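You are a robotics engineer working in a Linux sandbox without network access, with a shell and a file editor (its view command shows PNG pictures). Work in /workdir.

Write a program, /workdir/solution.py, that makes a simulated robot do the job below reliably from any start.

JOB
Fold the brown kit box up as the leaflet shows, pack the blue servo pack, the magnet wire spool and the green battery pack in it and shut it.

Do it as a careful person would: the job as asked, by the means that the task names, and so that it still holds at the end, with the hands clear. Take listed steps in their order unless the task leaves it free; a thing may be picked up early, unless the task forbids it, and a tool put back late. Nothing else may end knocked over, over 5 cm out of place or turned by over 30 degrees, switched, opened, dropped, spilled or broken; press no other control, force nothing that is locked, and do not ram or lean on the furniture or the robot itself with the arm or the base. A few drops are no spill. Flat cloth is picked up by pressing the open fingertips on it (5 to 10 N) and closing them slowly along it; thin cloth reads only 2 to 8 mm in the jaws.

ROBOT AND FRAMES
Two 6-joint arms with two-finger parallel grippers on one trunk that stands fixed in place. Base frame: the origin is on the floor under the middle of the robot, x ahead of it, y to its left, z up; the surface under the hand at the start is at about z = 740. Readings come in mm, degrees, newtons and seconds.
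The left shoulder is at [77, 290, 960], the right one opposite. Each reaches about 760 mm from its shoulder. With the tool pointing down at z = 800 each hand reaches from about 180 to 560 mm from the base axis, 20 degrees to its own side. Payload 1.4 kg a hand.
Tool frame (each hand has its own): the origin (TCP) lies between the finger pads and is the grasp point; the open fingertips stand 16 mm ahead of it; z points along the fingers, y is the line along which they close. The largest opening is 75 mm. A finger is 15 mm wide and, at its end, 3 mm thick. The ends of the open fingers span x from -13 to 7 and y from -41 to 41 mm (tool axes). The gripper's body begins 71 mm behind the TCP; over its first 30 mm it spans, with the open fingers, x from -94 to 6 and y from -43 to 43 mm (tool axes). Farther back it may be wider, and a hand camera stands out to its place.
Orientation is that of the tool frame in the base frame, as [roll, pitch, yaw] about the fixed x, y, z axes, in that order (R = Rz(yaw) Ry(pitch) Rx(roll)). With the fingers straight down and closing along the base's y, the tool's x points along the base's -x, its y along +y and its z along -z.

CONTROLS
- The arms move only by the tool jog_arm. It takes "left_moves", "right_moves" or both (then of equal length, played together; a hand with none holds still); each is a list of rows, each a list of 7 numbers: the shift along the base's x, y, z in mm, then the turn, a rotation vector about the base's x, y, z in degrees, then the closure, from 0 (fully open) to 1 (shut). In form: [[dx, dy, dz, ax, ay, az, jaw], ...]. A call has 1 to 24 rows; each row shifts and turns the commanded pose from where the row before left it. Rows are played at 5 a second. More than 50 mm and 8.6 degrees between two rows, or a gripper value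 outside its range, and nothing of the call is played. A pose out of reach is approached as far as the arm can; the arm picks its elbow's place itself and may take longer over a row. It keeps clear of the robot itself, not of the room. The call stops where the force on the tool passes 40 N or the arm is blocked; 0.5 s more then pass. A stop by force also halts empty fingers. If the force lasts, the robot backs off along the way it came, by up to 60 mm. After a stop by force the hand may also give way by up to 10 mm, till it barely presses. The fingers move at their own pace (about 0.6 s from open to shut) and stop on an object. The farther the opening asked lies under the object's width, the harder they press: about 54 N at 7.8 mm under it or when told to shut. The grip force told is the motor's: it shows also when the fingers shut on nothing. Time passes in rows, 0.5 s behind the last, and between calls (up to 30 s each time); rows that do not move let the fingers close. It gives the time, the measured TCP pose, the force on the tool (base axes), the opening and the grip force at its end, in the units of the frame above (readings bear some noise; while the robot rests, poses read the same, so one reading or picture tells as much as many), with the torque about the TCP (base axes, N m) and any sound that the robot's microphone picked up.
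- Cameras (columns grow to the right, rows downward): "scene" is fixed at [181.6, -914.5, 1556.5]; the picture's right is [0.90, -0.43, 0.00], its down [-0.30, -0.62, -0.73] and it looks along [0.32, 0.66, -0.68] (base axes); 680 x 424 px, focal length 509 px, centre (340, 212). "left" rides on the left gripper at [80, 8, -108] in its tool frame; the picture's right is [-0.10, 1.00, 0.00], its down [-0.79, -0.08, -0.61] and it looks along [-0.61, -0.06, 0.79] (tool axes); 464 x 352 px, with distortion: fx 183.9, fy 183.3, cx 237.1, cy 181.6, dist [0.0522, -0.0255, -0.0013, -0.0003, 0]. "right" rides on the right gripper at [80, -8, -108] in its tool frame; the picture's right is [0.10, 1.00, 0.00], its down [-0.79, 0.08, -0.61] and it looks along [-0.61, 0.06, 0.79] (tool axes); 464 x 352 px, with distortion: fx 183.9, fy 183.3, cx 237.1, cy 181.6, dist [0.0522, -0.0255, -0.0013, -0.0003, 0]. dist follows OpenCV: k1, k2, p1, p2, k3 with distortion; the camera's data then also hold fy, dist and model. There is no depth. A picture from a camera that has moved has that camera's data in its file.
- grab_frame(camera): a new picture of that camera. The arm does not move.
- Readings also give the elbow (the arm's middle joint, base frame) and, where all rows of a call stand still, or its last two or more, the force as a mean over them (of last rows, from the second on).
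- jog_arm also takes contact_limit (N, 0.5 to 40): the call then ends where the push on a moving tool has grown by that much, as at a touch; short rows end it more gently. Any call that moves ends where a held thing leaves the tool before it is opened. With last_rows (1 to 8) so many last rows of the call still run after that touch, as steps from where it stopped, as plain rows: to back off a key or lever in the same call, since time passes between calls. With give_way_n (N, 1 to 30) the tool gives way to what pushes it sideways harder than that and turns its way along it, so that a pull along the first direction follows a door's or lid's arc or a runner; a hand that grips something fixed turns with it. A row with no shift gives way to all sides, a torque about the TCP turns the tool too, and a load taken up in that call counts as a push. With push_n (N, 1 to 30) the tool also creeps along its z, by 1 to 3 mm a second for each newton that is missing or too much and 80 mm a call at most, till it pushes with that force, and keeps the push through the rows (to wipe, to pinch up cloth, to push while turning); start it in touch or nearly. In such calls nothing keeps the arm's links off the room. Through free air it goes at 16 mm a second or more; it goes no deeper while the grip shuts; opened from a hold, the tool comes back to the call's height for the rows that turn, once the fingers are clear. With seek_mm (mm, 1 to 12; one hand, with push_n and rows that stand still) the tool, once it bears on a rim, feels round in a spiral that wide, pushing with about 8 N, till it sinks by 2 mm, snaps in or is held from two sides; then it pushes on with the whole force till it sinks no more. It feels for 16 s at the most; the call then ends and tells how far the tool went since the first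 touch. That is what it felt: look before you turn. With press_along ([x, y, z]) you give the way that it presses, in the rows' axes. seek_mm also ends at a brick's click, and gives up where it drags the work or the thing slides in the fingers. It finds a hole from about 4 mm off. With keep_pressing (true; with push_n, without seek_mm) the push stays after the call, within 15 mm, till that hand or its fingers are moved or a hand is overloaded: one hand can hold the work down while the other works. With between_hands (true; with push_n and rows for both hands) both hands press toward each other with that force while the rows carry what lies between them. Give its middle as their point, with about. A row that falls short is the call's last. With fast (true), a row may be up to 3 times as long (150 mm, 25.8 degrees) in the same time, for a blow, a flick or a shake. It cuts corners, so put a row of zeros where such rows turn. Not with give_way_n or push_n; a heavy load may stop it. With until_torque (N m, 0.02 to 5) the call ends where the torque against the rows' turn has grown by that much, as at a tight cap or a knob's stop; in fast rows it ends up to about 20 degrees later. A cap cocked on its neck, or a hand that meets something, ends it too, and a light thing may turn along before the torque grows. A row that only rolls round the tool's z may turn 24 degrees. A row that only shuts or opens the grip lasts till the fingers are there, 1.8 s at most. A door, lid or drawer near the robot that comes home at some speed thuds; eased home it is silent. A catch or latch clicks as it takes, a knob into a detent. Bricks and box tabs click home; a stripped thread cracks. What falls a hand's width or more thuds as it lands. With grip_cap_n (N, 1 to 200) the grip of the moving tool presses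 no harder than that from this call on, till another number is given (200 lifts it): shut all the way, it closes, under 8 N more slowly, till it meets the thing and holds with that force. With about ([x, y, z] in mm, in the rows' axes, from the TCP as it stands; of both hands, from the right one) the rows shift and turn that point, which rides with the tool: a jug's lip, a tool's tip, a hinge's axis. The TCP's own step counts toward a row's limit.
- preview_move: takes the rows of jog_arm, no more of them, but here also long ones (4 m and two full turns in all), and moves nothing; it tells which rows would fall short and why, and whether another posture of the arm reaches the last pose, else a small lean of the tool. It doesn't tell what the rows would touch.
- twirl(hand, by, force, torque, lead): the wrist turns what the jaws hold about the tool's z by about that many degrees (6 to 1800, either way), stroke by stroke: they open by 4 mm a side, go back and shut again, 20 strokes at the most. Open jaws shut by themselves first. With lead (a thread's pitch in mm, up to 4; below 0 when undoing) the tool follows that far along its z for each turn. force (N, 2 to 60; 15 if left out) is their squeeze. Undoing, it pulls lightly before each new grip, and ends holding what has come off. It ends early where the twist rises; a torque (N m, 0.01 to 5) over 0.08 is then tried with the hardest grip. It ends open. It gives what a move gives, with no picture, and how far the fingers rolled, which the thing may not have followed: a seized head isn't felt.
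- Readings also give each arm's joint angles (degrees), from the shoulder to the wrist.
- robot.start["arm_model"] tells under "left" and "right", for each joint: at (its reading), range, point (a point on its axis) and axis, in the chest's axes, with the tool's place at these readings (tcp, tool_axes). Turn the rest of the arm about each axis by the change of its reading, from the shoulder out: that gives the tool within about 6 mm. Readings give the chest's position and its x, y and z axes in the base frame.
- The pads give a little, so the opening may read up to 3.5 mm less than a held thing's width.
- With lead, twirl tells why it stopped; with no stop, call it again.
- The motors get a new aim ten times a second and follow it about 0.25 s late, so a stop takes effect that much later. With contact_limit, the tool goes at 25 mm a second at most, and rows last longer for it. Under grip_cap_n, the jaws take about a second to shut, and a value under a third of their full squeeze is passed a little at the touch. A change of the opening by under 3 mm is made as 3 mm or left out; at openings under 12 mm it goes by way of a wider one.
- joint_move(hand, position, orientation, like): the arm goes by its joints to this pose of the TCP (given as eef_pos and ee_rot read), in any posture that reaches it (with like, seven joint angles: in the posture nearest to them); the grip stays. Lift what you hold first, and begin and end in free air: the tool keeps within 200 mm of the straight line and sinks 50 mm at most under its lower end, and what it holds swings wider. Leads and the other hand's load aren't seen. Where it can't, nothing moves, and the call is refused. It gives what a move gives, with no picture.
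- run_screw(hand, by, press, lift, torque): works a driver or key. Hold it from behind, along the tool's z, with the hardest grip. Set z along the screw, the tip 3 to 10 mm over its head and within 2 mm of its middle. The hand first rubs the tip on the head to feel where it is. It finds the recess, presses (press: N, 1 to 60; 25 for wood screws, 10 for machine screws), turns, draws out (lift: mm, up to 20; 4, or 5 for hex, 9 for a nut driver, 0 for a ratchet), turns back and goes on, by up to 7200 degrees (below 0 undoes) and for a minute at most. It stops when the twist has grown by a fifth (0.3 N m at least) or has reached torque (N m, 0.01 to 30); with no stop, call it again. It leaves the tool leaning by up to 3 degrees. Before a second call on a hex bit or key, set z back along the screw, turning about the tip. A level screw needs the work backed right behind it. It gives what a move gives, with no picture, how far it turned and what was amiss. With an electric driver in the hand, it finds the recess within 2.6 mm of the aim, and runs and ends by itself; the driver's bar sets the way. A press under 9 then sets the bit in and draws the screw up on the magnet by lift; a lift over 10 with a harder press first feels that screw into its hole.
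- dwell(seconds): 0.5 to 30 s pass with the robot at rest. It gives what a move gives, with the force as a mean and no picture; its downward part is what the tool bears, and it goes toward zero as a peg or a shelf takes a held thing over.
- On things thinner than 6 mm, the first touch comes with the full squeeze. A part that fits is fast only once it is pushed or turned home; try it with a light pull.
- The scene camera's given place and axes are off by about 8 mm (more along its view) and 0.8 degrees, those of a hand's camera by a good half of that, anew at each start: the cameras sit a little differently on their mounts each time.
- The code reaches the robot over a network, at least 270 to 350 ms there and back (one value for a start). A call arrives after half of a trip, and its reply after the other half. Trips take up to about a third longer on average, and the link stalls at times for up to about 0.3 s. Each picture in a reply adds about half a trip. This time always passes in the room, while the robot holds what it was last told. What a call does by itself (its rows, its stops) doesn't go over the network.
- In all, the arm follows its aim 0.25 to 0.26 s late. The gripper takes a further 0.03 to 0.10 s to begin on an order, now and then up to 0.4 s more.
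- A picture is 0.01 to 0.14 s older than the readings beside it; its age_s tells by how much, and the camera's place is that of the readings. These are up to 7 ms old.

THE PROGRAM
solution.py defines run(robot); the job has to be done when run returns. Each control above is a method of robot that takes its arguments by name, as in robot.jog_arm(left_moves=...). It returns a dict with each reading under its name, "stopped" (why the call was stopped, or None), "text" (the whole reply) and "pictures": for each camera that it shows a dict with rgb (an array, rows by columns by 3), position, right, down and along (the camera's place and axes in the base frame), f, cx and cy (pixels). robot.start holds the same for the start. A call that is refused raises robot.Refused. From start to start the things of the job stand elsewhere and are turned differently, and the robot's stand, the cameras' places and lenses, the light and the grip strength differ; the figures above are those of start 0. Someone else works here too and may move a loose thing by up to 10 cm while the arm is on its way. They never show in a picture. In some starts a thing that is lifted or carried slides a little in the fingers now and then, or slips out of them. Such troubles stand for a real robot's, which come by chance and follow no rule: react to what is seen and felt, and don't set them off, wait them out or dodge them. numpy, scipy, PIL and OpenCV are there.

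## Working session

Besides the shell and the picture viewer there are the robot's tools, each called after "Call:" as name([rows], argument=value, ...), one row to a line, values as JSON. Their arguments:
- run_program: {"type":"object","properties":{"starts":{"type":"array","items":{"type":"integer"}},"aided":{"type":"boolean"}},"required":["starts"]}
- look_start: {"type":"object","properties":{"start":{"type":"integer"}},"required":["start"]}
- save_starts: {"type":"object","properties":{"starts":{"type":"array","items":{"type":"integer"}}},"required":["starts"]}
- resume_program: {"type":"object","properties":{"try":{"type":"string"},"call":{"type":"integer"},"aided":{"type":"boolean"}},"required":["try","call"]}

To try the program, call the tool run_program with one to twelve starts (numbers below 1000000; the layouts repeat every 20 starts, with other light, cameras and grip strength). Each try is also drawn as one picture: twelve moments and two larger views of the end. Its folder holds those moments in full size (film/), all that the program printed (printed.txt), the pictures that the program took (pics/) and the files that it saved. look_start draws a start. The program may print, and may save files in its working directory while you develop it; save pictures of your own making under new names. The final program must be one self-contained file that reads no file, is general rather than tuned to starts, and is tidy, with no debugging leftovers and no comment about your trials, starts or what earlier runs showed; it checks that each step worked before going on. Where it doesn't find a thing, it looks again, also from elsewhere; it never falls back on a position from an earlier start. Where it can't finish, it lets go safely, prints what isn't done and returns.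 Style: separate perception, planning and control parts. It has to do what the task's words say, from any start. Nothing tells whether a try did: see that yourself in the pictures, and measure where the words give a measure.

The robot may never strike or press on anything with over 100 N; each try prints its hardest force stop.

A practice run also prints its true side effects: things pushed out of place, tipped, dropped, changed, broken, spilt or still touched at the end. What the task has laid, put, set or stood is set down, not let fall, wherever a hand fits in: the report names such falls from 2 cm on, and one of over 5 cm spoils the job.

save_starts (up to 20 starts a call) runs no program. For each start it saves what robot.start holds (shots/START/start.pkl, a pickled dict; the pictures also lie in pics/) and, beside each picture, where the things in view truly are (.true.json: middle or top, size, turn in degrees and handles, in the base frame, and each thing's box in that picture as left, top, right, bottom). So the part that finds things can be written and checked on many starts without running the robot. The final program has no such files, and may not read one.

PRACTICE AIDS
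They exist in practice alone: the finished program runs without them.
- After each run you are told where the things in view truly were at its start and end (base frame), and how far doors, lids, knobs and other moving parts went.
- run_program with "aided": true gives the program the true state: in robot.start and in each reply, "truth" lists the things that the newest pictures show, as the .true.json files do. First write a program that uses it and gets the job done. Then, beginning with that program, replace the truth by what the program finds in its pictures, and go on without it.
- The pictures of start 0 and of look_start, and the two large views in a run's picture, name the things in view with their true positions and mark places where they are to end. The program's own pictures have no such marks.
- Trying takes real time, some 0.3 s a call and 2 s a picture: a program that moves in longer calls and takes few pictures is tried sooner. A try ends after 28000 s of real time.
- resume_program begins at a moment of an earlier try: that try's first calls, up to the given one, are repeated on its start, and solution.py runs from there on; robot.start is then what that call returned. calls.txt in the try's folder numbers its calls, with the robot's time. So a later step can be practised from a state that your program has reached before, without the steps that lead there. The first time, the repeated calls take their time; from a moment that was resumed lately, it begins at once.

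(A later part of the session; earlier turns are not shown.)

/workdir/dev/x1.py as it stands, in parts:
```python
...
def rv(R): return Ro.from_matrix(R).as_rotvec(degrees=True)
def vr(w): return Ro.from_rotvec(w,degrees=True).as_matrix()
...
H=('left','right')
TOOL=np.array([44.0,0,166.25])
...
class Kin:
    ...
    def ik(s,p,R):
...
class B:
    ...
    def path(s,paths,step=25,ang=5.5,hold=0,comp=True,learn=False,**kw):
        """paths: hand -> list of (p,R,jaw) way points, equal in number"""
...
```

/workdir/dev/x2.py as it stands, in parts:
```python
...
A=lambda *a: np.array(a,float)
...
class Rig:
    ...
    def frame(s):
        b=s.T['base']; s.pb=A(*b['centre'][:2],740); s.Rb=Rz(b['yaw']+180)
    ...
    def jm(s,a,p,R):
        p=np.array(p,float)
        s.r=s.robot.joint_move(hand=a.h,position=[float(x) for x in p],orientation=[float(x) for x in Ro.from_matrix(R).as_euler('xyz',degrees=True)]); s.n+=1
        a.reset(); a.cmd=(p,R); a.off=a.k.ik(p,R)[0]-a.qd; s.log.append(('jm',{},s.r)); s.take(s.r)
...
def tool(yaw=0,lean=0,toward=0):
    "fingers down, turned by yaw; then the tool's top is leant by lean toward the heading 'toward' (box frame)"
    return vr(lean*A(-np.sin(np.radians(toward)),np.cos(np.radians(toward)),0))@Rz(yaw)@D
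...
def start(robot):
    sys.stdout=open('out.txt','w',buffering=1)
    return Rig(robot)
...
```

Call:
run_program(starts=[15], aided=true)

```text
start 15: the program ran to its end; ended at 64 s after 31 calls; force stops 0; side effects: kit box is still touched; kit box right side is still touched; picture: runs/024_start15/film.png
truly, at the start (base frame, mm): brown kit box middle [370.0, 62.0, 741.0], turned -179.0 degrees; blue servo pack middle [599.0, 108.0, 752.0], turned 80.0 degrees; brown kit box inside top [370.0, 60.0, 743.0], turned -179.0 degrees; magnet wire spool middle [598.0, -19.0, 751.0], turned 16.0 degrees; green battery pack middle [564.0, -115.0, 751.0], turned -117.0 degrees; brown kit box right lid wing middle [276.0, -137.0, 741.0], turned to 0.0 degrees (shut 90.0, open 0.0); brown kit box right front ear middle [259.0, 160.0, 741.0], turned to -0.0 degrees (shut 90.0, open 0.0); brown kit box front wall middle [368.0, 161.0, 741.0], turned to -0.0 degrees (shut 90.0, open 0.0); brown kit box lid middle [374.0, -132.0, 741.0], turned to 0.0 degrees (shut 90.0, open 0.0); brown kit box wall top middle [367.0, 189.0, 741.0], turned to -0.0 degrees (shut 90.0, open 0.0); brown kit box right side middle [261.0, 59.0, 741.0], turned to -0.0 degrees (shut 90.0, open 0.0); brown kit box right back ear middle [264.0, -39.0, 741.0], turned to 0.0 degrees (shut 90.0, open 0.0); brown kit box inner wall middle [367.0, 216.0, 741.0], turned to 0.0 degrees (shut 90.0, open 0.0); brown kit box back wall middle [372.0, -38.0, 741.0], turned to -0.0 degrees (shut 90.0, open 0.0); brown kit box lid flap middle [376.0, -221.0, 741.0], turned to 0.0 degrees (shut 90.0, open 0.0); brown kit box left lid wing middle [472.0, -133.0, 741.0], turned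 to 0.0 degrees (shut 90.0, open 0.0)
truly, at the end (base frame, mm): brown kit box middle [370.0, 61.0, 741.0], turned -179.0 degrees; blue servo pack middle [599.0, 108.0, 752.0], turned 80.0 degrees; brown kit box inside top [370.0, 60.0, 743.0], turned -179.0 degrees; magnet wire spool middle [598.0, -19.0, 751.0], turned 16.0 degrees; green battery pack middle [564.0, -115.0, 751.0], turned -117.0 degrees; brown kit box right side middle [262.0, 59.0, 743.0], turned to 4.6 degrees (shut 90.0, open 0.0); brown kit box left side middle [479.0, 64.0, 742.0], turned to 0.3 degrees (shut 90.0, open 0.0); brown kit box right back ear middle [264.0, -39.0, 743.0], turned to 0.1 degrees (shut 90.0, open 0.0); brown kit box front wall middle [368.0, 161.0, 742.0], turned to 0.0 degrees (shut 90.0, open 0.0); brown kit box left front ear middle [477.0, 164.0, 742.0], turned to -0.0 degrees (shut 90.0, open 0.0); brown kit box right front ear middle [260.0, 160.0, 743.0], turned to 0.0 degrees (shut 90.0, open 0.0); brown kit box back wall middle [372.0, -38.0, 741.0], turned to 0.1 degrees (shut 90.0, open 0.0); brown kit box left back ear middle [481.0, -35.0, 742.0], turned to 0.1 degrees (shut 90.0, open 0.0); brown kit box wall top middle [368.0, 189.0, 742.0], turned to -0.0 degrees (shut 90.0, open 0.0); brown kit box inner wall middle [367.0, 216.0, 742.0], turned to -0.0 degrees (shut 90.0, open 0.0); brown kit box right lid wing middle [276.0, -137.0, 742.0], turned to 0.0 degrees (shut 90.0, open 0.0)
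truly, parts that move: brown kit box right lid wing turns from 90 (shut) to 0 (open) degrees: 0 at the start, 0 to 0 on the way, 0 at the end; brown kit box right front ear turns from 90 (shut) to 0 (open) degrees: -0 at the start, -0 to -0 on the way, 0 at the end; brown kit box front wall turns from 90 (shut) to 0 (open) degrees: -0 at the start, -0 to -0 on the way, 0 at the end; brown kit box lid turns from 90 (shut) to 0 (open) degrees: 0 at the start, -0.1 to 0 on the way, -0.1 at the end; brown kit box wall top turns from 90 (shut) to 0 (open) degrees: -0 at the start, -0 to -0 on the way, -0 at the end; brown kit box right side turns from 90 (shut) to 0 (open) degrees: -0 at the start, -0 to 4.6 on the way, 4.6 at the end; brown kit box right back ear turns from 90 (shut) to 0 (open) degrees: 0 at the start, 0 to 0.1 on the way, 0.1 at the end; brown kit box inner wall turns from 90 (shut) to 0 (open) degrees: 0 at the start, 0 to 0 on the way, -0 at the end
```

```bash
cd /workdir && ./o
```

```text
9 edge l g[133.5  10.    0. ] e[-6.2 -1.2  1.3] F[10.5  0.6  3.9] w36.7 r g[-45.   -0.    2.7] e[-5.6 -5.2 -5.6] F[-5.2  0.3 28. ] w0.0 B[0. 0. 1.] -179.0/0 
   poke 11/T6/o1 14/T4/o1 14/T6/o1 17/T7/o0 62/T8/o65 [ 3.3 -0.7 -0.8] B[-0. -1.  1.] -179.0/0 
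15 released l g[144.7   8.8  13.6] e[ 0.7 -5.5  3.2] F[-7.4  2.5  0.7] w36.0 r g[-45.   -0.    2.7] e[-6.7 -5.9 -6.3] F[-3.5  0.8 27.1] w0.0 B[-0. -1.  1.] -179.0/0 
   over 49/T4/o18 [ 6.5 -1.7 -1.3] B[-0. -1.  1.] -179.0/0 
21 held l g[128.6  10.   16.4] e[-40.1   0.8  -1.9] F[ 3.4 -1.7  0.2] w36.0 B[-0. -1.  1.] -179.0/0 
22 back l g[109.5  10.   81.7] e[ 4.9 -4.   4.1] F[-0.3 -0.1 -1.3] w36.0 r g[-45.   -0.    2.7] e[-6.3 -5.7 -6.3] F[-2.8  0.  26.4] w0.0 B[-0. -1.  1.] -179.0/0 
24 far l g[109.6  11.   81.7] e[ 0.7 -2.2  4.4] F[-0.5 -0.7 -0.7] w36.0 r g[-45.    1.   72.7] e[3.2 4.9 5.1] F[-0.2 -0.5 -2. ] w0.0 B[0. 0. 1.] -179.0/0 
30 edge l g[45.  10.   2.7] e[-1.7  0.8 -5. ] F[ 2.2  2.5 25.9] w0.0 r g[-133.5  -10.     0. ] e[ 7.  -3.8  1.3] F[-9.3 -4.   2.6] w36.7 B[0. 0. 1.] -179.0/0 
31 NOTE [('right hand out of reach, approached as far as the arm can', 'row 2 (row 2: the arm would meet the other arm; short by 18.0 mm and 2.0 degrees)')]
31 abort l g[45.  10.   2.7] e[-1.9  0.8 -5.1] F[ 5.5  0.6 26.1] w0.0 r g[-125.9  -13.8    9.1] e[ 1.2  0.3 -2.7] F[-9.7  0.6 -2.9] w36.8 B[0. 0. 1.] -179.0/0 rs=4
```

```bash
cd /workdir && cat > dev/cm.py <<'E'
"""ball model of the arms for the self-collision check"""
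import numpy as np
from x1 import *
K={h:Kin(h) for h in H}
def rx(a): c,s=np.cos(a),np.sin(a); return np.array([[1,0,0],[0,c,-s],[0,s,c]])
def ry(a): c,s=np.cos(a),np.sin(a); return np.array([[c,0,s],[0,1,0],[-s,0,c]])
def rz(a): c,s=np.cos(a),np.sin(a); return np.array([[c,-s,0],[s,c,0],[0,0,1]])
def frames(h,q):
    k=K[h]; q=np.radians(q); Z=rz(k.s*q[0]); a=Z@ry(q[1]); b=Z@ry(q[1]+q[2]); c=Z@ry(q[1]+q[2]+q[3])
    J4=k.o+Z@[20,0,0]+a@[0,0,264]+b@[-60,0,245]; W=J4+c@[0,0,74]; d=c@rx(k.s*(q[4]-np.pi/2)); R=d@rz(k.s*q[5])
    return np.array([W+R@TOOL,W,W,J4]),np.array([R,d,c,b])
# frame, x,y,z,r, mirrored, jaw-coupled
B0=np.array([[0,3,39,10,8,1,1],[0,-8,44,-20,14,1,1],[0,-12,55,-62,22,1,1],[0,-45,52,-55,20,1,1],[0,-80,55,-74,22,1,1],[0,-5,45,-88,20,1,0],[0,-82,45,-85,20,1,0],[0,-44,0,-115,38,0,0],
 [0,88,0,-122,28,0,0],[0,35,0,-122,22,0,0],[1,0,0,10,40,0,0],[1,0,0,-15,40,0,0],[2,30,0,0,40,0,0],[2,-30,0,0,40,0,0],[2,0,0,-40,40,0,0],[3,0,25,0,40,1,0],[3,0,0,-60,38,0,0],[3,0,0,-120,38,0,0],[3,0,0,-180,38,0,0]],float)
def expand(B):
    M=B[B[:,5]>0].copy(); M[:,2]*=-1; return np.vstack([B,M])
def balls(E,h,q,jaw=0,kj=0):
    o,R=frames(h,q); f=E[:,0].astype(int); c=E[:,1:4].copy(); c[:,1]-=np.sign(c[:,1])*E[:,6]*jaw*37.5*kj
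    return o[f]+np.einsum('nij,nj->ni',R[f],c)
def pair(E,CL,CR): return np.linalg.norm(CL[:,None]-CR[None],axis=2)-E[:,4][:,None]-E[:,4][None]
def shelf(E,C,S=(147,788,864)):
    dx=C[...,0]-S[0]; dz=np.maximum(C[...,2]-S[2],S[1]-C[...,2]); return np.hypot(np.maximum(dx,0),np.maximum(dz,0))+np.minimum(np.maximum(dx,dz),0)-E[:,4]
E
cat > dev/csamp.py <<'E'
from cm import *
from x2 import tool,A
import pickle,sys
rng=np.random.default_rng(int(sys.argv[1])); E=expand(B0)
P0={'left':(A(330,260,900),D),'right':(A(330,-260,900),D)}
def st(h,p,R):
    q,ok=K[h].ik(p,R); return balls(E,h,q),ok
def lerp(a,b,t): return a[0]+(b[0]-a[0])*t, vr(rv(b[1]@a[1].T)*t)@a[1]
def free(a,b,m):
    for t in np.linspace(0,1,7)[1:]:
        (CL,o1),(CR,o2)=[st(h,*lerp(a[h],b[h],t)) for h in H]
        if not(o1 and o2) or pair(E,CL,CR).min()<m or min(shelf(E,CL).min(),shelf(E,CR).min())<m: return False
    return True
def rp(h,p):
    s=1 if h=='left' else -1
    R=tool(rng.uniform(-125,35)*s,rng.uniform(0,40),s*90+rng.uniform(-130,130)); return p-R@[0,0,16],R
out=[]; N=int(sys.argv[2])
while len(out)<N:
    body=len(out)%5==0
    if body:
        h=H[rng.integers(2)]; T=dict(P0); T[h]=rp(h,A(rng.uniform(160,330),rng.uniform(-200,200),rng.uniform(690,830)))
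        T[H[h=='left']]=(P0[H[h=='left']][0]*[1,1.2,1],D)
    else:
        c=A(rng.uniform(300,430),rng.uniform(-120,130),0); a=np.radians(rng.uniform(-20,200)); d=A(np.cos(a),np.sin(a),0)*rng.uniform(20,110)
        T={'left':rp('left',c+d+[0,0,rng.uniform(690,810)]),'right':rp('right',c-d+[0,0,rng.uniform(690,810)])}; h=H[rng.integers(2)]
    (CL,o1),(CR,o2)=[st(x,*T[x]) for x in H]
    if not(o1 and o2): continue
    if body:
        dd=shelf(E,CL if h=='left' else CR); 
        if not -35<dd.min()<-22: continue
        n=A(1,0,rng.uniform(-.2,.5)); n/=np.linalg.norm(n)
    else:
        dd=pair(E,CL,CR)
        if not -40<dd.min()<-25 or min(shelf(E,CL).min(),shelf(E,CR).min())<20: continue
        i,j=np.unravel_index(dd.argmin(),dd.shape); n=CL[i]-CR[j]; n=n/np.linalg.norm(n)*(1 if h=='left' else -1)
    S=dict(T); S[h]=(T[h][0]+n*66,T[h][1])
    V={x:(S[x][0]+[0,(50 if x=='left' else -50),50],S[x][1]) if not body or x==h else S[x] for x in H}
    if not(free(P0,V,22) and free(V,S,18)): continue
    if not st(h,*lerp(S[h],T[h],.5))[1]: continue
    out.append(dict(V=V,S=S,h=h,step=-n*3.3,body=body,jaw={x:int(rng.integers(2)) for x in H}))
pickle.dump(out,open(f'/workdir/dev/samp{sys.argv[1]}.pkl','wb'))
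E
cd dev && (time python csamp.py 1 450) & (cd /workdir/dev; python csamp.py 2 450); wait
cd /workdir; cp solution.py dev/sol_fold.py; cat > solution.py <<'E'
import sys; sys.path.insert(0,'/workdir/dev')
from x2 import *
def run(robot):
    g=start(robot); P0={'left':(A(330,260,900),D),'right':(A(330,-260,900),D)}
    g.jm(g.L,*P0['left']); g.jm(g.R,*P0['right'])
    k=1 if g.T['base']['centre'][1]>40 else 2
    S=pickle.load(open(f'/workdir/dev/samp{k}.pkl','rb'))
    for x in S:
        mv={}
        for h in H:
            f=lambda a,b:[float(v) for v in (*(b[0]-a[0]),*rv(b[1]@a[1].T),x['jaw'][h])]
            mv[h+'_moves']=[f(P0[h],x['V'][h]),f(x['V'][h],x['S'][h])]+[[float(v) for v in (*(x['step']*(h==x['h'])),0,0,0,x['jaw'][h])]]*22
        try: x['text']=robot.preview_move(**mv)['text']
        except robot.Refused as e: x['text']='REFUSED '+str(e)
    pickle.dump(S,open('prev.pkl','wb'))
    for x in S[:6]: print(x['h'],x['body'],x['text'][:500])
E
```

```text
real	0m19.312s
user	0m19.216s
sys	0m0.024s
```

Call:
run_program(starts=[15,6], aided=true)

```text
start 15: the program ran to its end; ended at 163 s after 452 calls; force stops 0; side effects: none; picture: runs/025_start15/film.png
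truly, at the start (base frame, mm): brown kit box middle [370.0, 62.0, 741.0], turned -179.0 degrees; blue servo pack middle [599.0, 108.0, 752.0], turned 80.0 degrees; brown kit box inside top [370.0, 60.0, 743.0], turned -179.0 degrees; magnet wire spool middle [598.0, -19.0, 751.0], turned 16.0 degrees; green battery pack middle [564.0, -115.0, 751.0], turned -117.0 degrees; brown kit box right lid wing middle [276.0, -137.0, 741.0], turned to 0.0 degrees (shut 90.0, open 0.0); brown kit box right front ear middle [259.0, 160.0, 741.0], turned to -0.0 degrees (shut 90.0, open 0.0); brown kit box front wall middle [368.0, 161.0, 741.0], turned to -0.0 degrees (shut 90.0, open 0.0); brown kit box lid middle [374.0, -132.0, 741.0], turned to 0.0 degrees (shut 90.0, open 0.0); brown kit box wall top middle [367.0, 189.0, 741.0], turned to -0.0 degrees (shut 90.0, open 0.0); brown kit box right side middle [261.0, 59.0, 741.0], turned to -0.0 degrees (shut 90.0, open 0.0); brown kit box right back ear middle [264.0, -39.0, 741.0], turned to 0.0 degrees (shut 90.0, open 0.0); brown kit box inner wall middle [367.0, 216.0, 741.0], turned to 0.0 degrees (shut 90.0, open 0.0); brown kit box back wall middle [372.0, -38.0, 741.0], turned to -0.0 degrees (shut 90.0, open 0.0); brown kit box lid flap middle [376.0, -221.0, 741.0], turned to 0.0 degrees (shut 90.0, open 0.0); brown kit box left lid wing middle [472.0, -133.0, 741.0], turned to 0.0 degrees (shut 90.0, open 0.0)
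truly, at the end (base frame, mm): brown kit box middle [370.0, 62.0, 741.0], turned -179.0 degrees; blue servo pack middle [599.0, 108.0, 752.0], turned 80.0 degrees; brown kit box inside top [370.0, 60.0, 743.0], turned -179.0 degrees; magnet wire spool middle [598.0, -19.0, 751.0], turned 16.0 degrees; green battery pack middle [564.0, -115.0, 751.0], turned -117.0 degrees; brown kit box inner wall middle [367.0, 216.0, 741.0], turned to 0.0 degrees (shut 90.0, open 0.0); folded blue t-shirt middle [396.0, -350.0, 771.0], turned -89.0 degrees; brown kit box lid flap middle [376.0, -221.0, 741.0], turned to 0.0 degrees (shut 90.0, open 0.0); brown kit box wall top middle [367.0, 189.0, 741.0], turned to -0.0 degrees (shut 90.0, open 0.0); folded blue t-shirt middle [399.0, -346.0, 750.0], turned -91.0 degrees; red t-shirt middle [345.0, 402.0, 775.0], its own corners (two of the hem, then the upper outer ends) [[300.0, 396.0, 743.0], [340.0, 389.0, 741.0], [391.0, 329.0, 741.0], [325.0, 503.0, 741.0]], the middle of its top edge [399.0, 416.0, 747.0], 20% lying open; brown kit box front wall middle [368.0, 161.0, 741.0], turned to -0.0 degrees (shut 90.0, open 0.0); brown kit box right front ear middle [259.0, 160.0, 741.0], turned to -0.0 degrees (shut 90.0, open 0.0); brown kit box right lid wing middle [276.0, -137.0, 741.0], turned to 0.0 degrees (shut 90.0, open 0.0); brown kit box lid middle [374.0, -132.0, 741.0], turned to 0.0 degrees (shut 90.0, open 0.0); brown kit box left front ear middle [476.0, 164.0, 741.0], turned to -0.0 degrees (shut 90.0, open 0.0)
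truly, parts that move: brown kit box right lid wing turns from 90 (shut) to 0 (open) degrees: 0 at the start, 0 to 0 on the way, 0 at the end; brown kit box right front ear turns from 90 (shut) to 0 (open) degrees: -0 at the start, -0 to -0 on the way, -0 at the end; brown kit box front wall turns from 90 (shut) to 0 (open) degrees: -0 at the start, -0 to -0 on the way, -0 at the end; brown kit box lid turns from 90 (shut) to 0 (open) degrees: 0 at the start, 0 to 0 on the way, 0 at the end; brown kit box wall top turns from 90 (shut) to 0 (open) degrees: -0 at the start, -0 to -0 on the way, -0 at the end; brown kit box right side turns from 90 (shut) to 0 (open) degrees: -0 at the start, -0 to -0 on the way, -0 at the end; brown kit box right back ear turns from 90 (shut) to 0 (open) degrees: 0 at the start, 0 to 0 on the way, 0 at the end; brown kit box inner wall turns from 90 (shut) to 0 (open) degrees: 0 at the start, 0 to 0 on the way, 0 at the end

start 6: the program ran to its end; ended at 142 s after 452 calls; force stops 0; side effects: none; picture: runs/025_start6/film.png
truly, at the start (base frame, mm): brown kit box middle [327.0, -20.0, 741.0], turned -177.0 degrees; blue servo pack middle [599.0, 72.0, 752.0], turned -62.0 degrees; brown kit box inside top [327.0, -22.0, 743.0], turned -177.0 degrees; magnet wire spool middle [586.0, -22.0, 751.0], turned 109.0 degrees; green battery pack middle [574.0, -161.0, 751.0], turned 86.0 degrees; brown kit box lid middle [338.0, -213.0, 741.0], turned to 0.0 degrees (shut 90.0, open 0.0); brown kit box back wall middle [332.0, -119.0, 741.0], turned to -0.0 degrees (shut 90.0, open 0.0); brown kit box left lid wing middle [436.0, -211.0, 741.0], turned to 0.0 degrees (shut 90.0, open 0.0); brown kit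 box right lid wing middle [240.0, -221.0, 741.0], turned to 0.0 degrees (shut 90.0, open 0.0); brown kit box left back ear middle [441.0, -113.0, 741.0], turned to 0.0 degrees (shut 90.0, open 0.0); brown kit box inner wall middle [318.0, 134.0, 741.0], turned to 0.0 degrees (shut 90.0, open 0.0); brown kit box lid flap middle [342.0, -302.0, 741.0], turned to 0.0 degrees (shut 90.0, open 0.0); brown kit box wall top middle [320.0, 107.0, 741.0], turned to -0.0 degrees (shut 90.0, open 0.0); brown kit box right back ear middle [224.0, -125.0, 741.0], turned to 0.0 degrees (shut 90.0, open 0.0); brown kit box front wall middle [321.0, 79.0, 741.0], turned to -0.0 degrees (shut 90.0, open 0.0); red t-shirt middle [345.0, 301.0, 775.0], its own corners (two of the hem, then the upper outer ends) [[300.0, 296.0, 743.0], [340.0, 289.0, 741.0], [391.0, 229.0, 741.0], [325.0, 403.0, 741.0]], the middle of its top edge [399.0, 316.0, 747.0], 20% lying open
truly, at the end (base frame, mm): brown kit box middle [327.0, -20.0, 741.0], turned -177.0 degrees; blue servo pack middle [599.0, 72.0, 752.0], turned -62.0 degrees; brown kit box inside top [327.0, -22.0, 743.0], turned -177.0 degrees; magnet wire spool middle [586.0, -22.0, 751.0], turned 109.0 degrees; green battery pack middle [574.0, -161.0, 751.0], turned 86.0 degrees; red t-shirt middle [345.0, 301.0, 775.0], its own corners (two of the hem, then the upper outer ends) [[300.0, 296.0, 743.0], [340.0, 289.0, 741.0], [391.0, 229.0, 741.0], [325.0, 403.0, 741.0]], the middle of its top edge [399.0, 316.0, 747.0], 20% lying open; brown kit box lid flap middle [342.0, -302.0, 741.0], turned to 0.0 degrees (shut 90.0, open 0.0); brown kit box lid middle [338.0, -213.0, 741.0], turned to 0.0 degrees (shut 90.0, open 0.0);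 brown kit box right lid wing middle [240.0, -221.0, 741.0], turned to 0.0 degrees (shut 90.0, open 0.0); brown kit box left lid wing middle [436.0, -211.0, 741.0], turned to 0.0 degrees (shut 90.0, open 0.0); brown kit box inner wall middle [318.0, 134.0, 741.0], turned to 0.0 degrees (shut 90.0, open 0.0); brown kit box back wall middle [332.0, -119.0, 741.0], turned to -0.0 degrees (shut 90.0, open 0.0); brown kit box wall top middle [320.0, 107.0, 741.0], turned to -0.0 degrees (shut 90.0, open 0.0); brown kit box right back ear middle [224.0, -125.0, 741.0], turned to 0.0 degrees (shut 90.0, open 0.0); folded blue t-shirt middle [396.0, -450.0, 771.0], turned -89.0 degrees; brown kit box left back ear middle [441.0, -113.0, 741.0], turned to 0.0 degrees (shut 90.0, open 0.0)
truly, parts that move: brown kit box lid turns from 90 (shut) to 0 (open) degrees: 0 at the start, 0 to 0 on the way, 0 at the end; brown kit box back wall turns from 90 (shut) to 0 (open) degrees: -0 at the start, -0 to -0 on the way, -0 at the end; brown kit box left lid wing turns from 90 (shut) to 0 (open) degrees: 0 at the start, 0 to 0 on the way, 0 at the end; brown kit box right lid wing turns from 90 (shut) to 0 (open) degrees: 0 at the start, 0 to 0 on the way, 0 at the end; brown kit box left back ear turns from 90 (shut) to 0 (open) degrees: 0 at the start, 0 to 0 on the way, 0 at the end; brown kit box inner wall turns from 90 (shut) to 0 (open) degrees: 0 at the start, 0 to 0 on the way, 0 at the end; brown kit box lid flap turns from 90 (shut) to 0 (open) degrees: 0 at the start, 0 to 0 on the way, 0 at the end; brown kit box wall top turns from 90 (shut) to 0 (open) degrees: -0 at the start, -0 to -0 on the way, -0 at the end
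```

```bash
cd /workdir && ./o
```

```text
right True right hand would fall short: row 8, 9, 10, 11, 12, 13, 14, 15, 16, 17, 18, 19, 20, 21, 22, 23, 24 (row 8: the arm would meet the robot's body; short by 4.0 mm and 0.0 degrees; no clear posture reaches the last pose from here)
right False every row is in reach
right False right hand would fall short: row 9, 10, 11, 12, 13, 14, 15, 16, 17, 18, 19, 20, 21, 22, 23, 24 (row 9: the arm would meet the other arm; short by 4.0 mm and 0.0 degrees; another posture of the arm reaches the last pose)
left False every row is in reach
right False right hand would fall short: row 10, 11, 12, 13, 14, 15, 16, 17, 18, 19, 20, 21, 22, 23, 24 (row 10: the arm would meet the other arm; short by 3.0 mm and 0.0 degrees; another posture of the arm reaches the last pose)
right True right hand would fall short: row 12, 13, 14, 15, 16, 17, 18, 19, 20, 21, 22, 23, 24 (row 12: the arm would meet the robot's body; short by 6.0 mm and 0.0 degrees; no clear posture reaches the last pose from here; it does with the tool turned by [-14.0, 27.0, 3.0] degrees about the base axes)
```

```bash
cd /workdir/dev && cat > cfit3.py <<'E'
from cm import *
import pickle,re,glob
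from collections import Counter
from scipy.optimize import minimize
S=sum([pickle.load(open(p,'rb')) for p in glob.glob('../runs/025_*/prev.pkl')],[])
Dt=[]; cnt=Counter()
for x in S:
    m=re.findall(r"\(row (\d+): ([^;]*); short by ([\d.]+) mm",x['text'])
    if m:
        row,why,sh=min(m,key=lambda a:int(a[0])); row=int(row); cnt[(why[-12:],row<4)]+=1
        if row<4 or 'meet' not in why or ('body' in why)!=x['body']: continue
        k=row-2.5; ineq=0
    else: k=22; ineq=1; cnt['free']+=1
    T=dict(x['S']); h=x['h']; T[h]=(T[h][0]+x['step']*k,T[h][1])
    Dt.append((x['body'],ineq,h,[frames(a,K[a].ik(*T[a])[0]) for a in H],[x['jaw'][a] for a in H],k))
print(cnt,len(Dt))
body=np.array([d[0] for d in Dt]); ineq=np.array([d[1] for d in Dt])>0; hh=np.array([d[2]=='right' for d in Dt])*1
OO=np.array([[f[0] for f in d[3]] for d in Dt]); RR=np.array([[f[1] for f in d[3]] for d in Dt]); J=np.array([d[4] for d in Dt])
def model(B,ex,grad=False):
    n=len(B); idx=np.r_[np.arange(n),np.where(B[:,5]>0)[0]]; sg=np.r_[np.ones(n),-np.ones(len(idx)-n)]
    f=B[idx,0].astype(int); c=B[idx,1:4].copy(); c[:,1]*=sg; r=B[idx,4]
    cj=np.zeros((len(Dt),2,len(idx),3)); cj[...,1]=-(sg*B[idx,6])*J[...,None]*37.5
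    cc=c+cj*ex[0]
    C=OO[:,:,f]+np.einsum('sanij,sanj->sani',RR[:,:,f],cc)
    dv=C[:,0,:,None]-C[:,1,None]; dn=np.linalg.norm(dv,axis=-1); d=dn-r[:,None]-r[None]
    Cb=C[np.arange(len(Dt)),hh]; dx=np.maximum(Cb[...,0]-ex[1],1e-3); dz=np.maximum(Cb[...,2]-ex[3],0)+np.minimum(Cb[...,2]-ex[2],0); nb=np.hypot(dx,dz); db=nb-r
    return idx,sg,f,cj,dv,dn,d,dx,dz,nb,db
def loss(v,B,tau,v0,reg):
    B=B.copy(); n=len(B); B[:,1:5]=v[:4*n].reshape(n,4); ex=v[4*n:]*[.01,1,1,1]
    idx,sg,f,cj,dv,dn,d,dx,dz,nb,db=model(B,ex)
    w=np.exp(-(d-d.min((1,2),keepdims=True))/tau); w/=w.sum((1,2),keepdims=True); wb=np.exp(-(db-db.min(1,keepdims=True))/tau); wb/=wb.sum(1,keepdims=True)
    e=np.where(body,db.min(1),d.min((1,2))); e=np.where(ineq,np.minimum(e,0),e)
    L=(np.sqrt(e*e+9)*3).sum(); g=3*e/np.sqrt(e*e+9)
    w*=(g*~body)[:,None,None]; wb*=(g*body)[:,None]; u=dv/dn[...,None]*w[...,None]
    gC=np.stack([u.sum(2),-u.sum(1)],1); gC[np.arange(len(Dt)),hh]+=np.stack([dx/nb,0*dx,dz/nb],-1)*wb[...,None]
    gl=np.einsum('sanij,sani->sanj',RR[:,:,f],gC); gc=gl.sum((0,1)); gc[:,1]*=sg; gr=-(w.sum((0,1))+w.sum((0,2))+wb.sum(0))
    G=np.zeros((n,4)); np.add.at(G,idx,np.c_[gc,gr])
    ge=[(gl*cj).sum()*.01,-(dx/nb*wb).sum(),-(dz/nb*wb*(dz<0)).sum(),-(dz/nb*wb*(dz>0)).sum()]
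    return L,np.r_[G.ravel(),ge]+reg*(v-v0),e
B=B0.copy(); v0=np.r_[B[:,1:5].ravel(),50,147,788,864]; v=v0.copy(); m=0; s=0
for it in range(500):
    L,g,e=loss(v,B,4*(1-it/520),v0,.05); m=.8*m+.2*g; s=.95*s+.05*g*g; v-=(1.0*(1-it/520))*m/np.sqrt(s/(1-.95**(it+1))+1)
    if it%100==0 or it==499: print(it,round(L),e[body].std().round(1),e[~body].std().round(1),np.percentile(e[~body],[1,5,50,95,99]).round(1))
B[:,1:5]=v[:4*len(B)].reshape(-1,4); print(B.round().astype(int).tolist(),v[4*len(B):].round())
pickle.dump((B,v[4*len(B):]),open('balls.pkl','wb'))
idx,sg,f,cj,dv,dn,d,dx,dz,nb,db=model(B,v[4*len(B):]*[.01,1,1,1])
who=[np.unravel_index(x.argmin(),x.shape) for x in d[~body]]; print(sorted(Counter(idx[np.array(who).ravel()].tolist()).items()))
E
time python cfit3.py
```

```text
Counter({('he other arm', False): 436, 'free': 245, ("robot's body", False): 179, ('he other arm', True): 39, ("robot's body", True): 1}) 860
0 43671 10.7 19.5 [-42.1 -38.  -11.7  21.2  33.8]
100 12026 3.4 5.1 [-10.7  -7.4   0.    7.9  16.4]
200 11190 2.8 4.4 [-10.5  -6.9   0.    7.5  12.3]
300 11171 2.8 4.4 [-10.4  -6.6   0.    7.6  12.5]
400 11161 2.8 4.4 [-10.5  -6.6   0.    7.5  12.4]
499 11152 2.8 4.4 [-10.5  -6.6   0.    7.4  12.3]
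[[0, -6, 35, 32, 8, 1, 1], [0, 2, 54, -19, 3, 1, 1], [0, 8, 63, -57, 6, 1, 1], [0, -64, 47, -35, 3, 1, 1], [0, -103, 42, -79, 4, 1, 1], [0, -36, 64, -72, 7, 1, 0], [0, -89, 66, -61, 3, 1, 0], [0, -22, 4, -122, 22, 0, 0], [0, 94, 2, -127, 11, 0, 0], [0, 42, -4, -130, 4, 0, 0], [1, -9, -1, 8, 30, 0, 0], [1, 3, -2, -10, 29, 0, 0], [2, 15, 3, 15, 19, 0, 0], [2, -66, 0, -10, 35, 0, 0], [2, -4, 1, -53, 46, 0, 0], [3, -21, 31, -10, 18, 1, 0], [3, 6, 0, -41, 40, 0, 0], [3, -15, 7, -115, 22, 0, 0], [3, 25, -37, -195, 39, 0, 0]] [  8. 156. 795. 867.]
[(0, 28), (1, 25), (2, 41), (3, 82), (4, 138), (5, 104), (6, 100), (7, 13), (8, 75), (9, 12), (10, 45), (11, 17), (12, 7), (13, 477), (14, 110), (15, 42), (16, 43), (17, 1), (18, 2)]
real	0m26.485s
user	0m23.757s
sys	0m2.864s
```

```bash
cd /workdir/dev && cat > cval.py <<'E'
from cm import *
import pickle,glob
B,ex=pickle.load(open('balls.pkl','rb')); E=expand(B); S=ex[1:]
for run in ('019','021','023','024'):
    lg=pickle.load(open(glob.glob(f'../runs/{run}_*/log.pkl')[0],'rb')); cmd={}; o=[]
    for k,a,r in lg:
        if k=='jog':
            cmd.update(a['cmd'])
            if len(cmd)==2:
                C=[balls(E,h,K[h].ik(*cmd[h])[0]) for h in H]; d=pair(E,*C); i,j=np.unravel_index(d.argmin(),d.shape)
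                o.append('%.0f(%d,%d)|%.0f'%(d.min(),i,j,min(shelf(E,c,S).min() for c in C)))
    print(run,*o[-12:]); print('   min before',min(float(x.split('(')[0]) for x in o[:-1]))
E
python cval.py
```

```text
019 74(20,25)|26 80(20,24)|26 83(19,24)|26 78(19,24)|26 132(18,17)|18 77(19,24)|18 37(20,25)|18 140(19,24)|18 60(18,13)|60 36(18,14)|33 63(18,26)|-16 21(20,19)|27
   min before 36.0
021 21(19,24)|26 16(19,24)|26 16(19,24)|26 110(19,24)|14 83(19,24)|14 56(19,24)|14 49(20,25)|14 137(19,24)|14 43(18,13)|59 25(18,14)|36 11(18,14)|36 -19(18,13)|36
   min before 11.0
023 34(20,25)|18 34(20,25)|17 34(20,25)|17 38(20,25)|16 38(20,25)|16 146(19,24)|14 59(18,13)|59 67(18,13)|16 26(18,13)|16 17(18,13)|16 22(18,13)|19 -14(18,13)|77
   min before -0.0
024 84(19,24)|20 84(19,24)|20 84(19,24)|20 84(19,24)|20 138(19,24)|17 51(18,13)|61 70(18,13)|16 41(18,13)|16 11(18,13)|16 54(18,13)|-6 20(24,19)|46 -9(18,13)|66
   min before 11.0
```

```bash
mkdir -p /workdir/src && cd /workdir/src && cat > a_geom.py <<'E'
"""Fold the kit box, pack the three parts in it and shut it.

Units are mm, degrees and newtons.  The box frame has its origin on the table under the middle of the box's
floor; its x points to the far side wall and its y to the front (the wall that is rolled over).
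"""
from dataclasses import dataclass

import cv2
import numpy as np
from scipy.spatial.transform import Rotation

# =====================================================================================================
# Geometry
# =====================================================================================================

TABLE_Z = 740.0
X, Y, Z = np.eye(3)
ZERO = np.zeros(3)
DOWN = np.diag([-1.0, 1.0, -1.0])


class Failed(Exception):
    """A step of the job could not be done."""


def vec(*values):
    return np.array(values, float)


def cos(angle):
    return np.cos(np.radians(angle))


def sin(angle):
    return np.sin(np.radians(angle))


def wrap(angle, period=360.0):
    return (angle + period / 2) % period - period / 2


def norm(v):
    return np.linalg.norm(v, axis=-1)


def heading(v):
    return np.degrees(np.arctan2(v[..., 1], v[..., 0]))


def turn(axis, angle=1.0):
    """Rotation matrices for the rotation vectors axis * angle."""
    w = np.asarray(axis, float) * np.asarray(angle, float)[..., None]
    return Rotation.from_rotvec(w.reshape(-1, 3), degrees=True).as_matrix().reshape(w.shape + (3,))


def turn_of(matrix):
    return Rotation.from_matrix(matrix).as_rotvec(degrees=True)


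def apply(matrix, v):
    return np.einsum("...ij,...j->...i", matrix, v)


def tool_axes(yaw, tilt=ZERO):
    """Fingers down and turned by yaw, then the hand's top leant along the level vector tilt by its length."""
    return turn(np.cross(Z, tilt)) @ turn(Z, yaw) @ DOWN


@dataclass
class Frame:
    """A level frame, given in the base frame."""
    origin: np.ndarray
    yaw: float

    @property
    def axes(self):
        return turn(Z, self.yaw)

    def to_base(self, p):
        return self.origin + apply(self.axes, p)

    def from_base(self, p):
        return apply(self.axes.T, p - self.origin)


BASE = Frame(vec(0, 0, TABLE_Z), 0.0)

E
cat > b_kin.py <<'E'

# =====================================================================================================
# The arms: kinematics, compliance and the room they take up.  All of it works on stacks of poses.
# =====================================================================================================

SHOULDER = {"left": vec(60, 300, 960), "right": vec(60, -300, 960)}
WRIST_TO_TCP = vec(44, 0, 166.25)
UPPER_ARM, FOREARM, WRIST_LINK = vec(0, 0, 264), vec(-60, 0, 245), vec(0, 0, 74)
JOINT_LOW, JOINT_HIGH = vec(-140, -88, 2, -88, -88, -118), vec(140, 118, 175, 88, 88, 118)
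JOINT_STIFFNESS = vec(76, 76, 76, 13, 13, 10)       # N m / rad
JOINT_FRICTION = vec(0.25, 1.2, 0.8, 0.9, 0.55, 0.5)  # lag in degrees
SHELF_FRONT, SHELF_BOTTOM, SHELF_TOP = 156.0, 795.0, 867.0

# Balls that outline an arm: link (0 tool, 1 and 2 wrist, 3 forearm), centre in its axes, radius.
BALL_PAIRS = [(0, -6, 35, 32, 8), (0, 2, 54, -19, 3), (0, 8, 63, -57, 6), (0, -64, 47, -35, 3), (0, -103, 42, -79, 4),
              (0, -36, 64, -72, 7), (0, -89, 66, -61, 3), (0, -20, 35, -35, 15), (3, -21, 31, -10, 18)]
BALL_SINGLES = [(0, -22, 4, -122, 22), (0, -44, 0, -75, 35), (0, 94, 2, -127, 11), (0, 42, -4, -130, 4),
                (1, -9, -1, 8, 30), (1, 3, -2, -10, 29), (2, 15, 3, 15, 19), (2, -66, 0, -10, 35), (2, -4, 1, -53, 46),
                (3, 6, 0, -41, 40), (3, -15, 7, -115, 25), (3, 0, -20, -160, 30), (3, 25, -37, -195, 39)]
BALLS = np.vstack([BALL_PAIRS, np.multiply(BALL_PAIRS, [1, 1, -1, 1, 1]), BALL_SINGLES]).astype(float)


def solve_joints(hand, position, axes):
    """Joint angles for TCP poses, and roughly how many mm are left to the end of the arm's range."""
    wrist = position - apply(axes, WRIST_TO_TCP) - SHOULDER[hand]
    swing = heading(wrist)
    m = turn(Z, -swing) @ axes
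    pitch = np.degrees(np.arctan2(m[..., 0, 2], m[..., 2, 2])) % 360
    r = norm(wrist[..., :2]) - 20 - WRIST_LINK[2] * sin(pitch)
    z = wrist[..., 2] - WRIST_LINK[2] * cos(pitch)
    upper, fore = norm(UPPER_ARM), norm(FOREARM)
    bend = np.arccos(np.clip((r * r + z * z - upper ** 2 - fore ** 2) / (2 * upper * fore), -1, 1))
    lift = np.degrees(np.arctan2(r, z) - np.arctan2(fore * np.sin(bend), upper + fore * np.cos(bend)))
    elbow = np.degrees(bend + np.arctan2(-FOREARM[0], FOREARM[2]))
    q = np.stack([swing, lift, elbow, pitch - lift - elbow, -np.degrees(np.arcsin(np.clip(m[..., 1, 2], -1, 1))),
                  np.degrees(np.arctan2(m[..., 1, 0], m[..., 1, 1]))], -1)
    return q, np.minimum(upper + fore - np.hypot(r, z), joint_room(q))


def joint_room(q):
    return 2 * np.minimum(q - JOINT_LOW, JOINT_HIGH - q).min(-1)


def link_frames(hand, q):
    """Places and axes of the six joints' links, from the shoulder out."""
    axes = [turn(Z, q[..., 0])]
    for axis, k in ((Y, 1), (Y, 2), (Y, 3), (X, 4), (Z, 5)):
        axes.append(axes[-1] @ turn(axis, q[..., k]))
    places = [SHOULDER[hand] + 0 * q[..., :3]]
    for link, offset in zip(axes, (20 * X, UPPER_ARM, FOREARM, WRIST_LINK, ZERO)):
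        places.append(places[-1] + apply(link, offset))
    return places, axes


def tcp_pose(hand, q):
    places, axes = link_frames(hand, q)
    return places[5] + apply(axes[5], WRIST_TO_TCP), axes[5]


def deflection(hand, q, point, force):
    """How far the joints' aim has to lie beyond q for the hand to push with this force at this place."""
    places, axes = link_frames(hand, q)
    torques = [np.sum(link[..., k] * np.cross(point - place, force), -1)
               for place, link, k in zip(places, axes, (2, 1, 1, 1, 0, 2))]
    return np.degrees(np.stack(torques, -1) / 1000 / JOINT_STIFFNESS)


def ball_centres(hand, q):
    places, axes = link_frames(hand, q)
    origins = np.stack([places[5] + apply(axes[5], WRIST_TO_TCP), places[4], places[4], places[3]], -2)
    link = BALLS[:, 0].astype(int)
    return origins[..., link, :] + apply(np.stack(axes[:1:-1], -3)[..., link, :, :], BALLS[:, 1:4])


def room_to_shelf(centres):
    ahead = np.maximum(centres[..., 0] - SHELF_FRONT, -20)
    beside = np.maximum(centres[..., 2] - SHELF_TOP, SHELF_BOTTOM - centres[..., 2])
    gap = np.where(beside > 0, np.hypot(np.maximum(ahead, 0), beside), np.maximum(ahead, beside))
    return (gap - BALLS[:, 4]).min(-1)


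def room_between(a, b):
    square = (a * a).sum(-1)[..., :, None] + (b * b).sum(-1)[..., None, :] - 2 * a @ np.swapaxes(b, -1, -2)
    return (np.sqrt(np.maximum(square, 0)) - BALLS[:, 4:] - BALLS[:, 4]).min((-1, -2))

E
cd /workdir && cat > t.py <<'E'
import sys; sys.path.insert(0,'dev')
exec(open('src/a_geom.py').read()+open('src/b_kin.py').read())
import cm, x2, time
R=tool_axes(-70,vec(10,20,0)); p=vec(420,50,760)
q,m=solve_joints('left',p,R); print(q,m,cm.K['left'].ik(p,R)); print(tcp_pose('left',q)[0]-p, abs(tcp_pose('left',q)[1]-R).max())
print(deflection('left',q,p,vec(10,3,-5)),np.degrees(x2.jac(cm.K['left'],cm.K['left'].ik(p,R)[0],ZERO).T@vec(10,3,-5)/x2.KP))
t=time.time(); Q=np.tile(q,(1000,1)); C=ball_centres('left',Q); room_between(C,C); print(time.time()-t,C.shape)
import pickle; B,ex=pickle.load(open('dev/balls.pkl','rb')); print(cm.balls(B,'left',cm.K['left'].ik(p,R)[0])[[8,13,18]],C[0,[20,25,30]])
E
python t.py
```

```text
[-29.9  55.6  74.   49.   22.3  39.8] 69.74619905647336 (array([ 29.9,  55.6,  74. ,  49. ,  67.7, -39.8]), np.True_)
[ 0.  0. -0.] 3.3306690738754696e-16
[ 2.7  0.5 -1.1 -8.2 -6.3  2.9] [-2.7  0.5 -1.1 -8.2  6.3 -2.9]
0.03686404228210449 (1000, 31, 3)
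[[ 408.6  177.9  852.5]
 [ 521.7   34.4  936.5]
 [ 300.4  118.7 1104.1]] [[ 409.1  177.8  852.3]
 [ 521.3   34.5  936.8]
 [ 300.3  119.  1104.3]]
```

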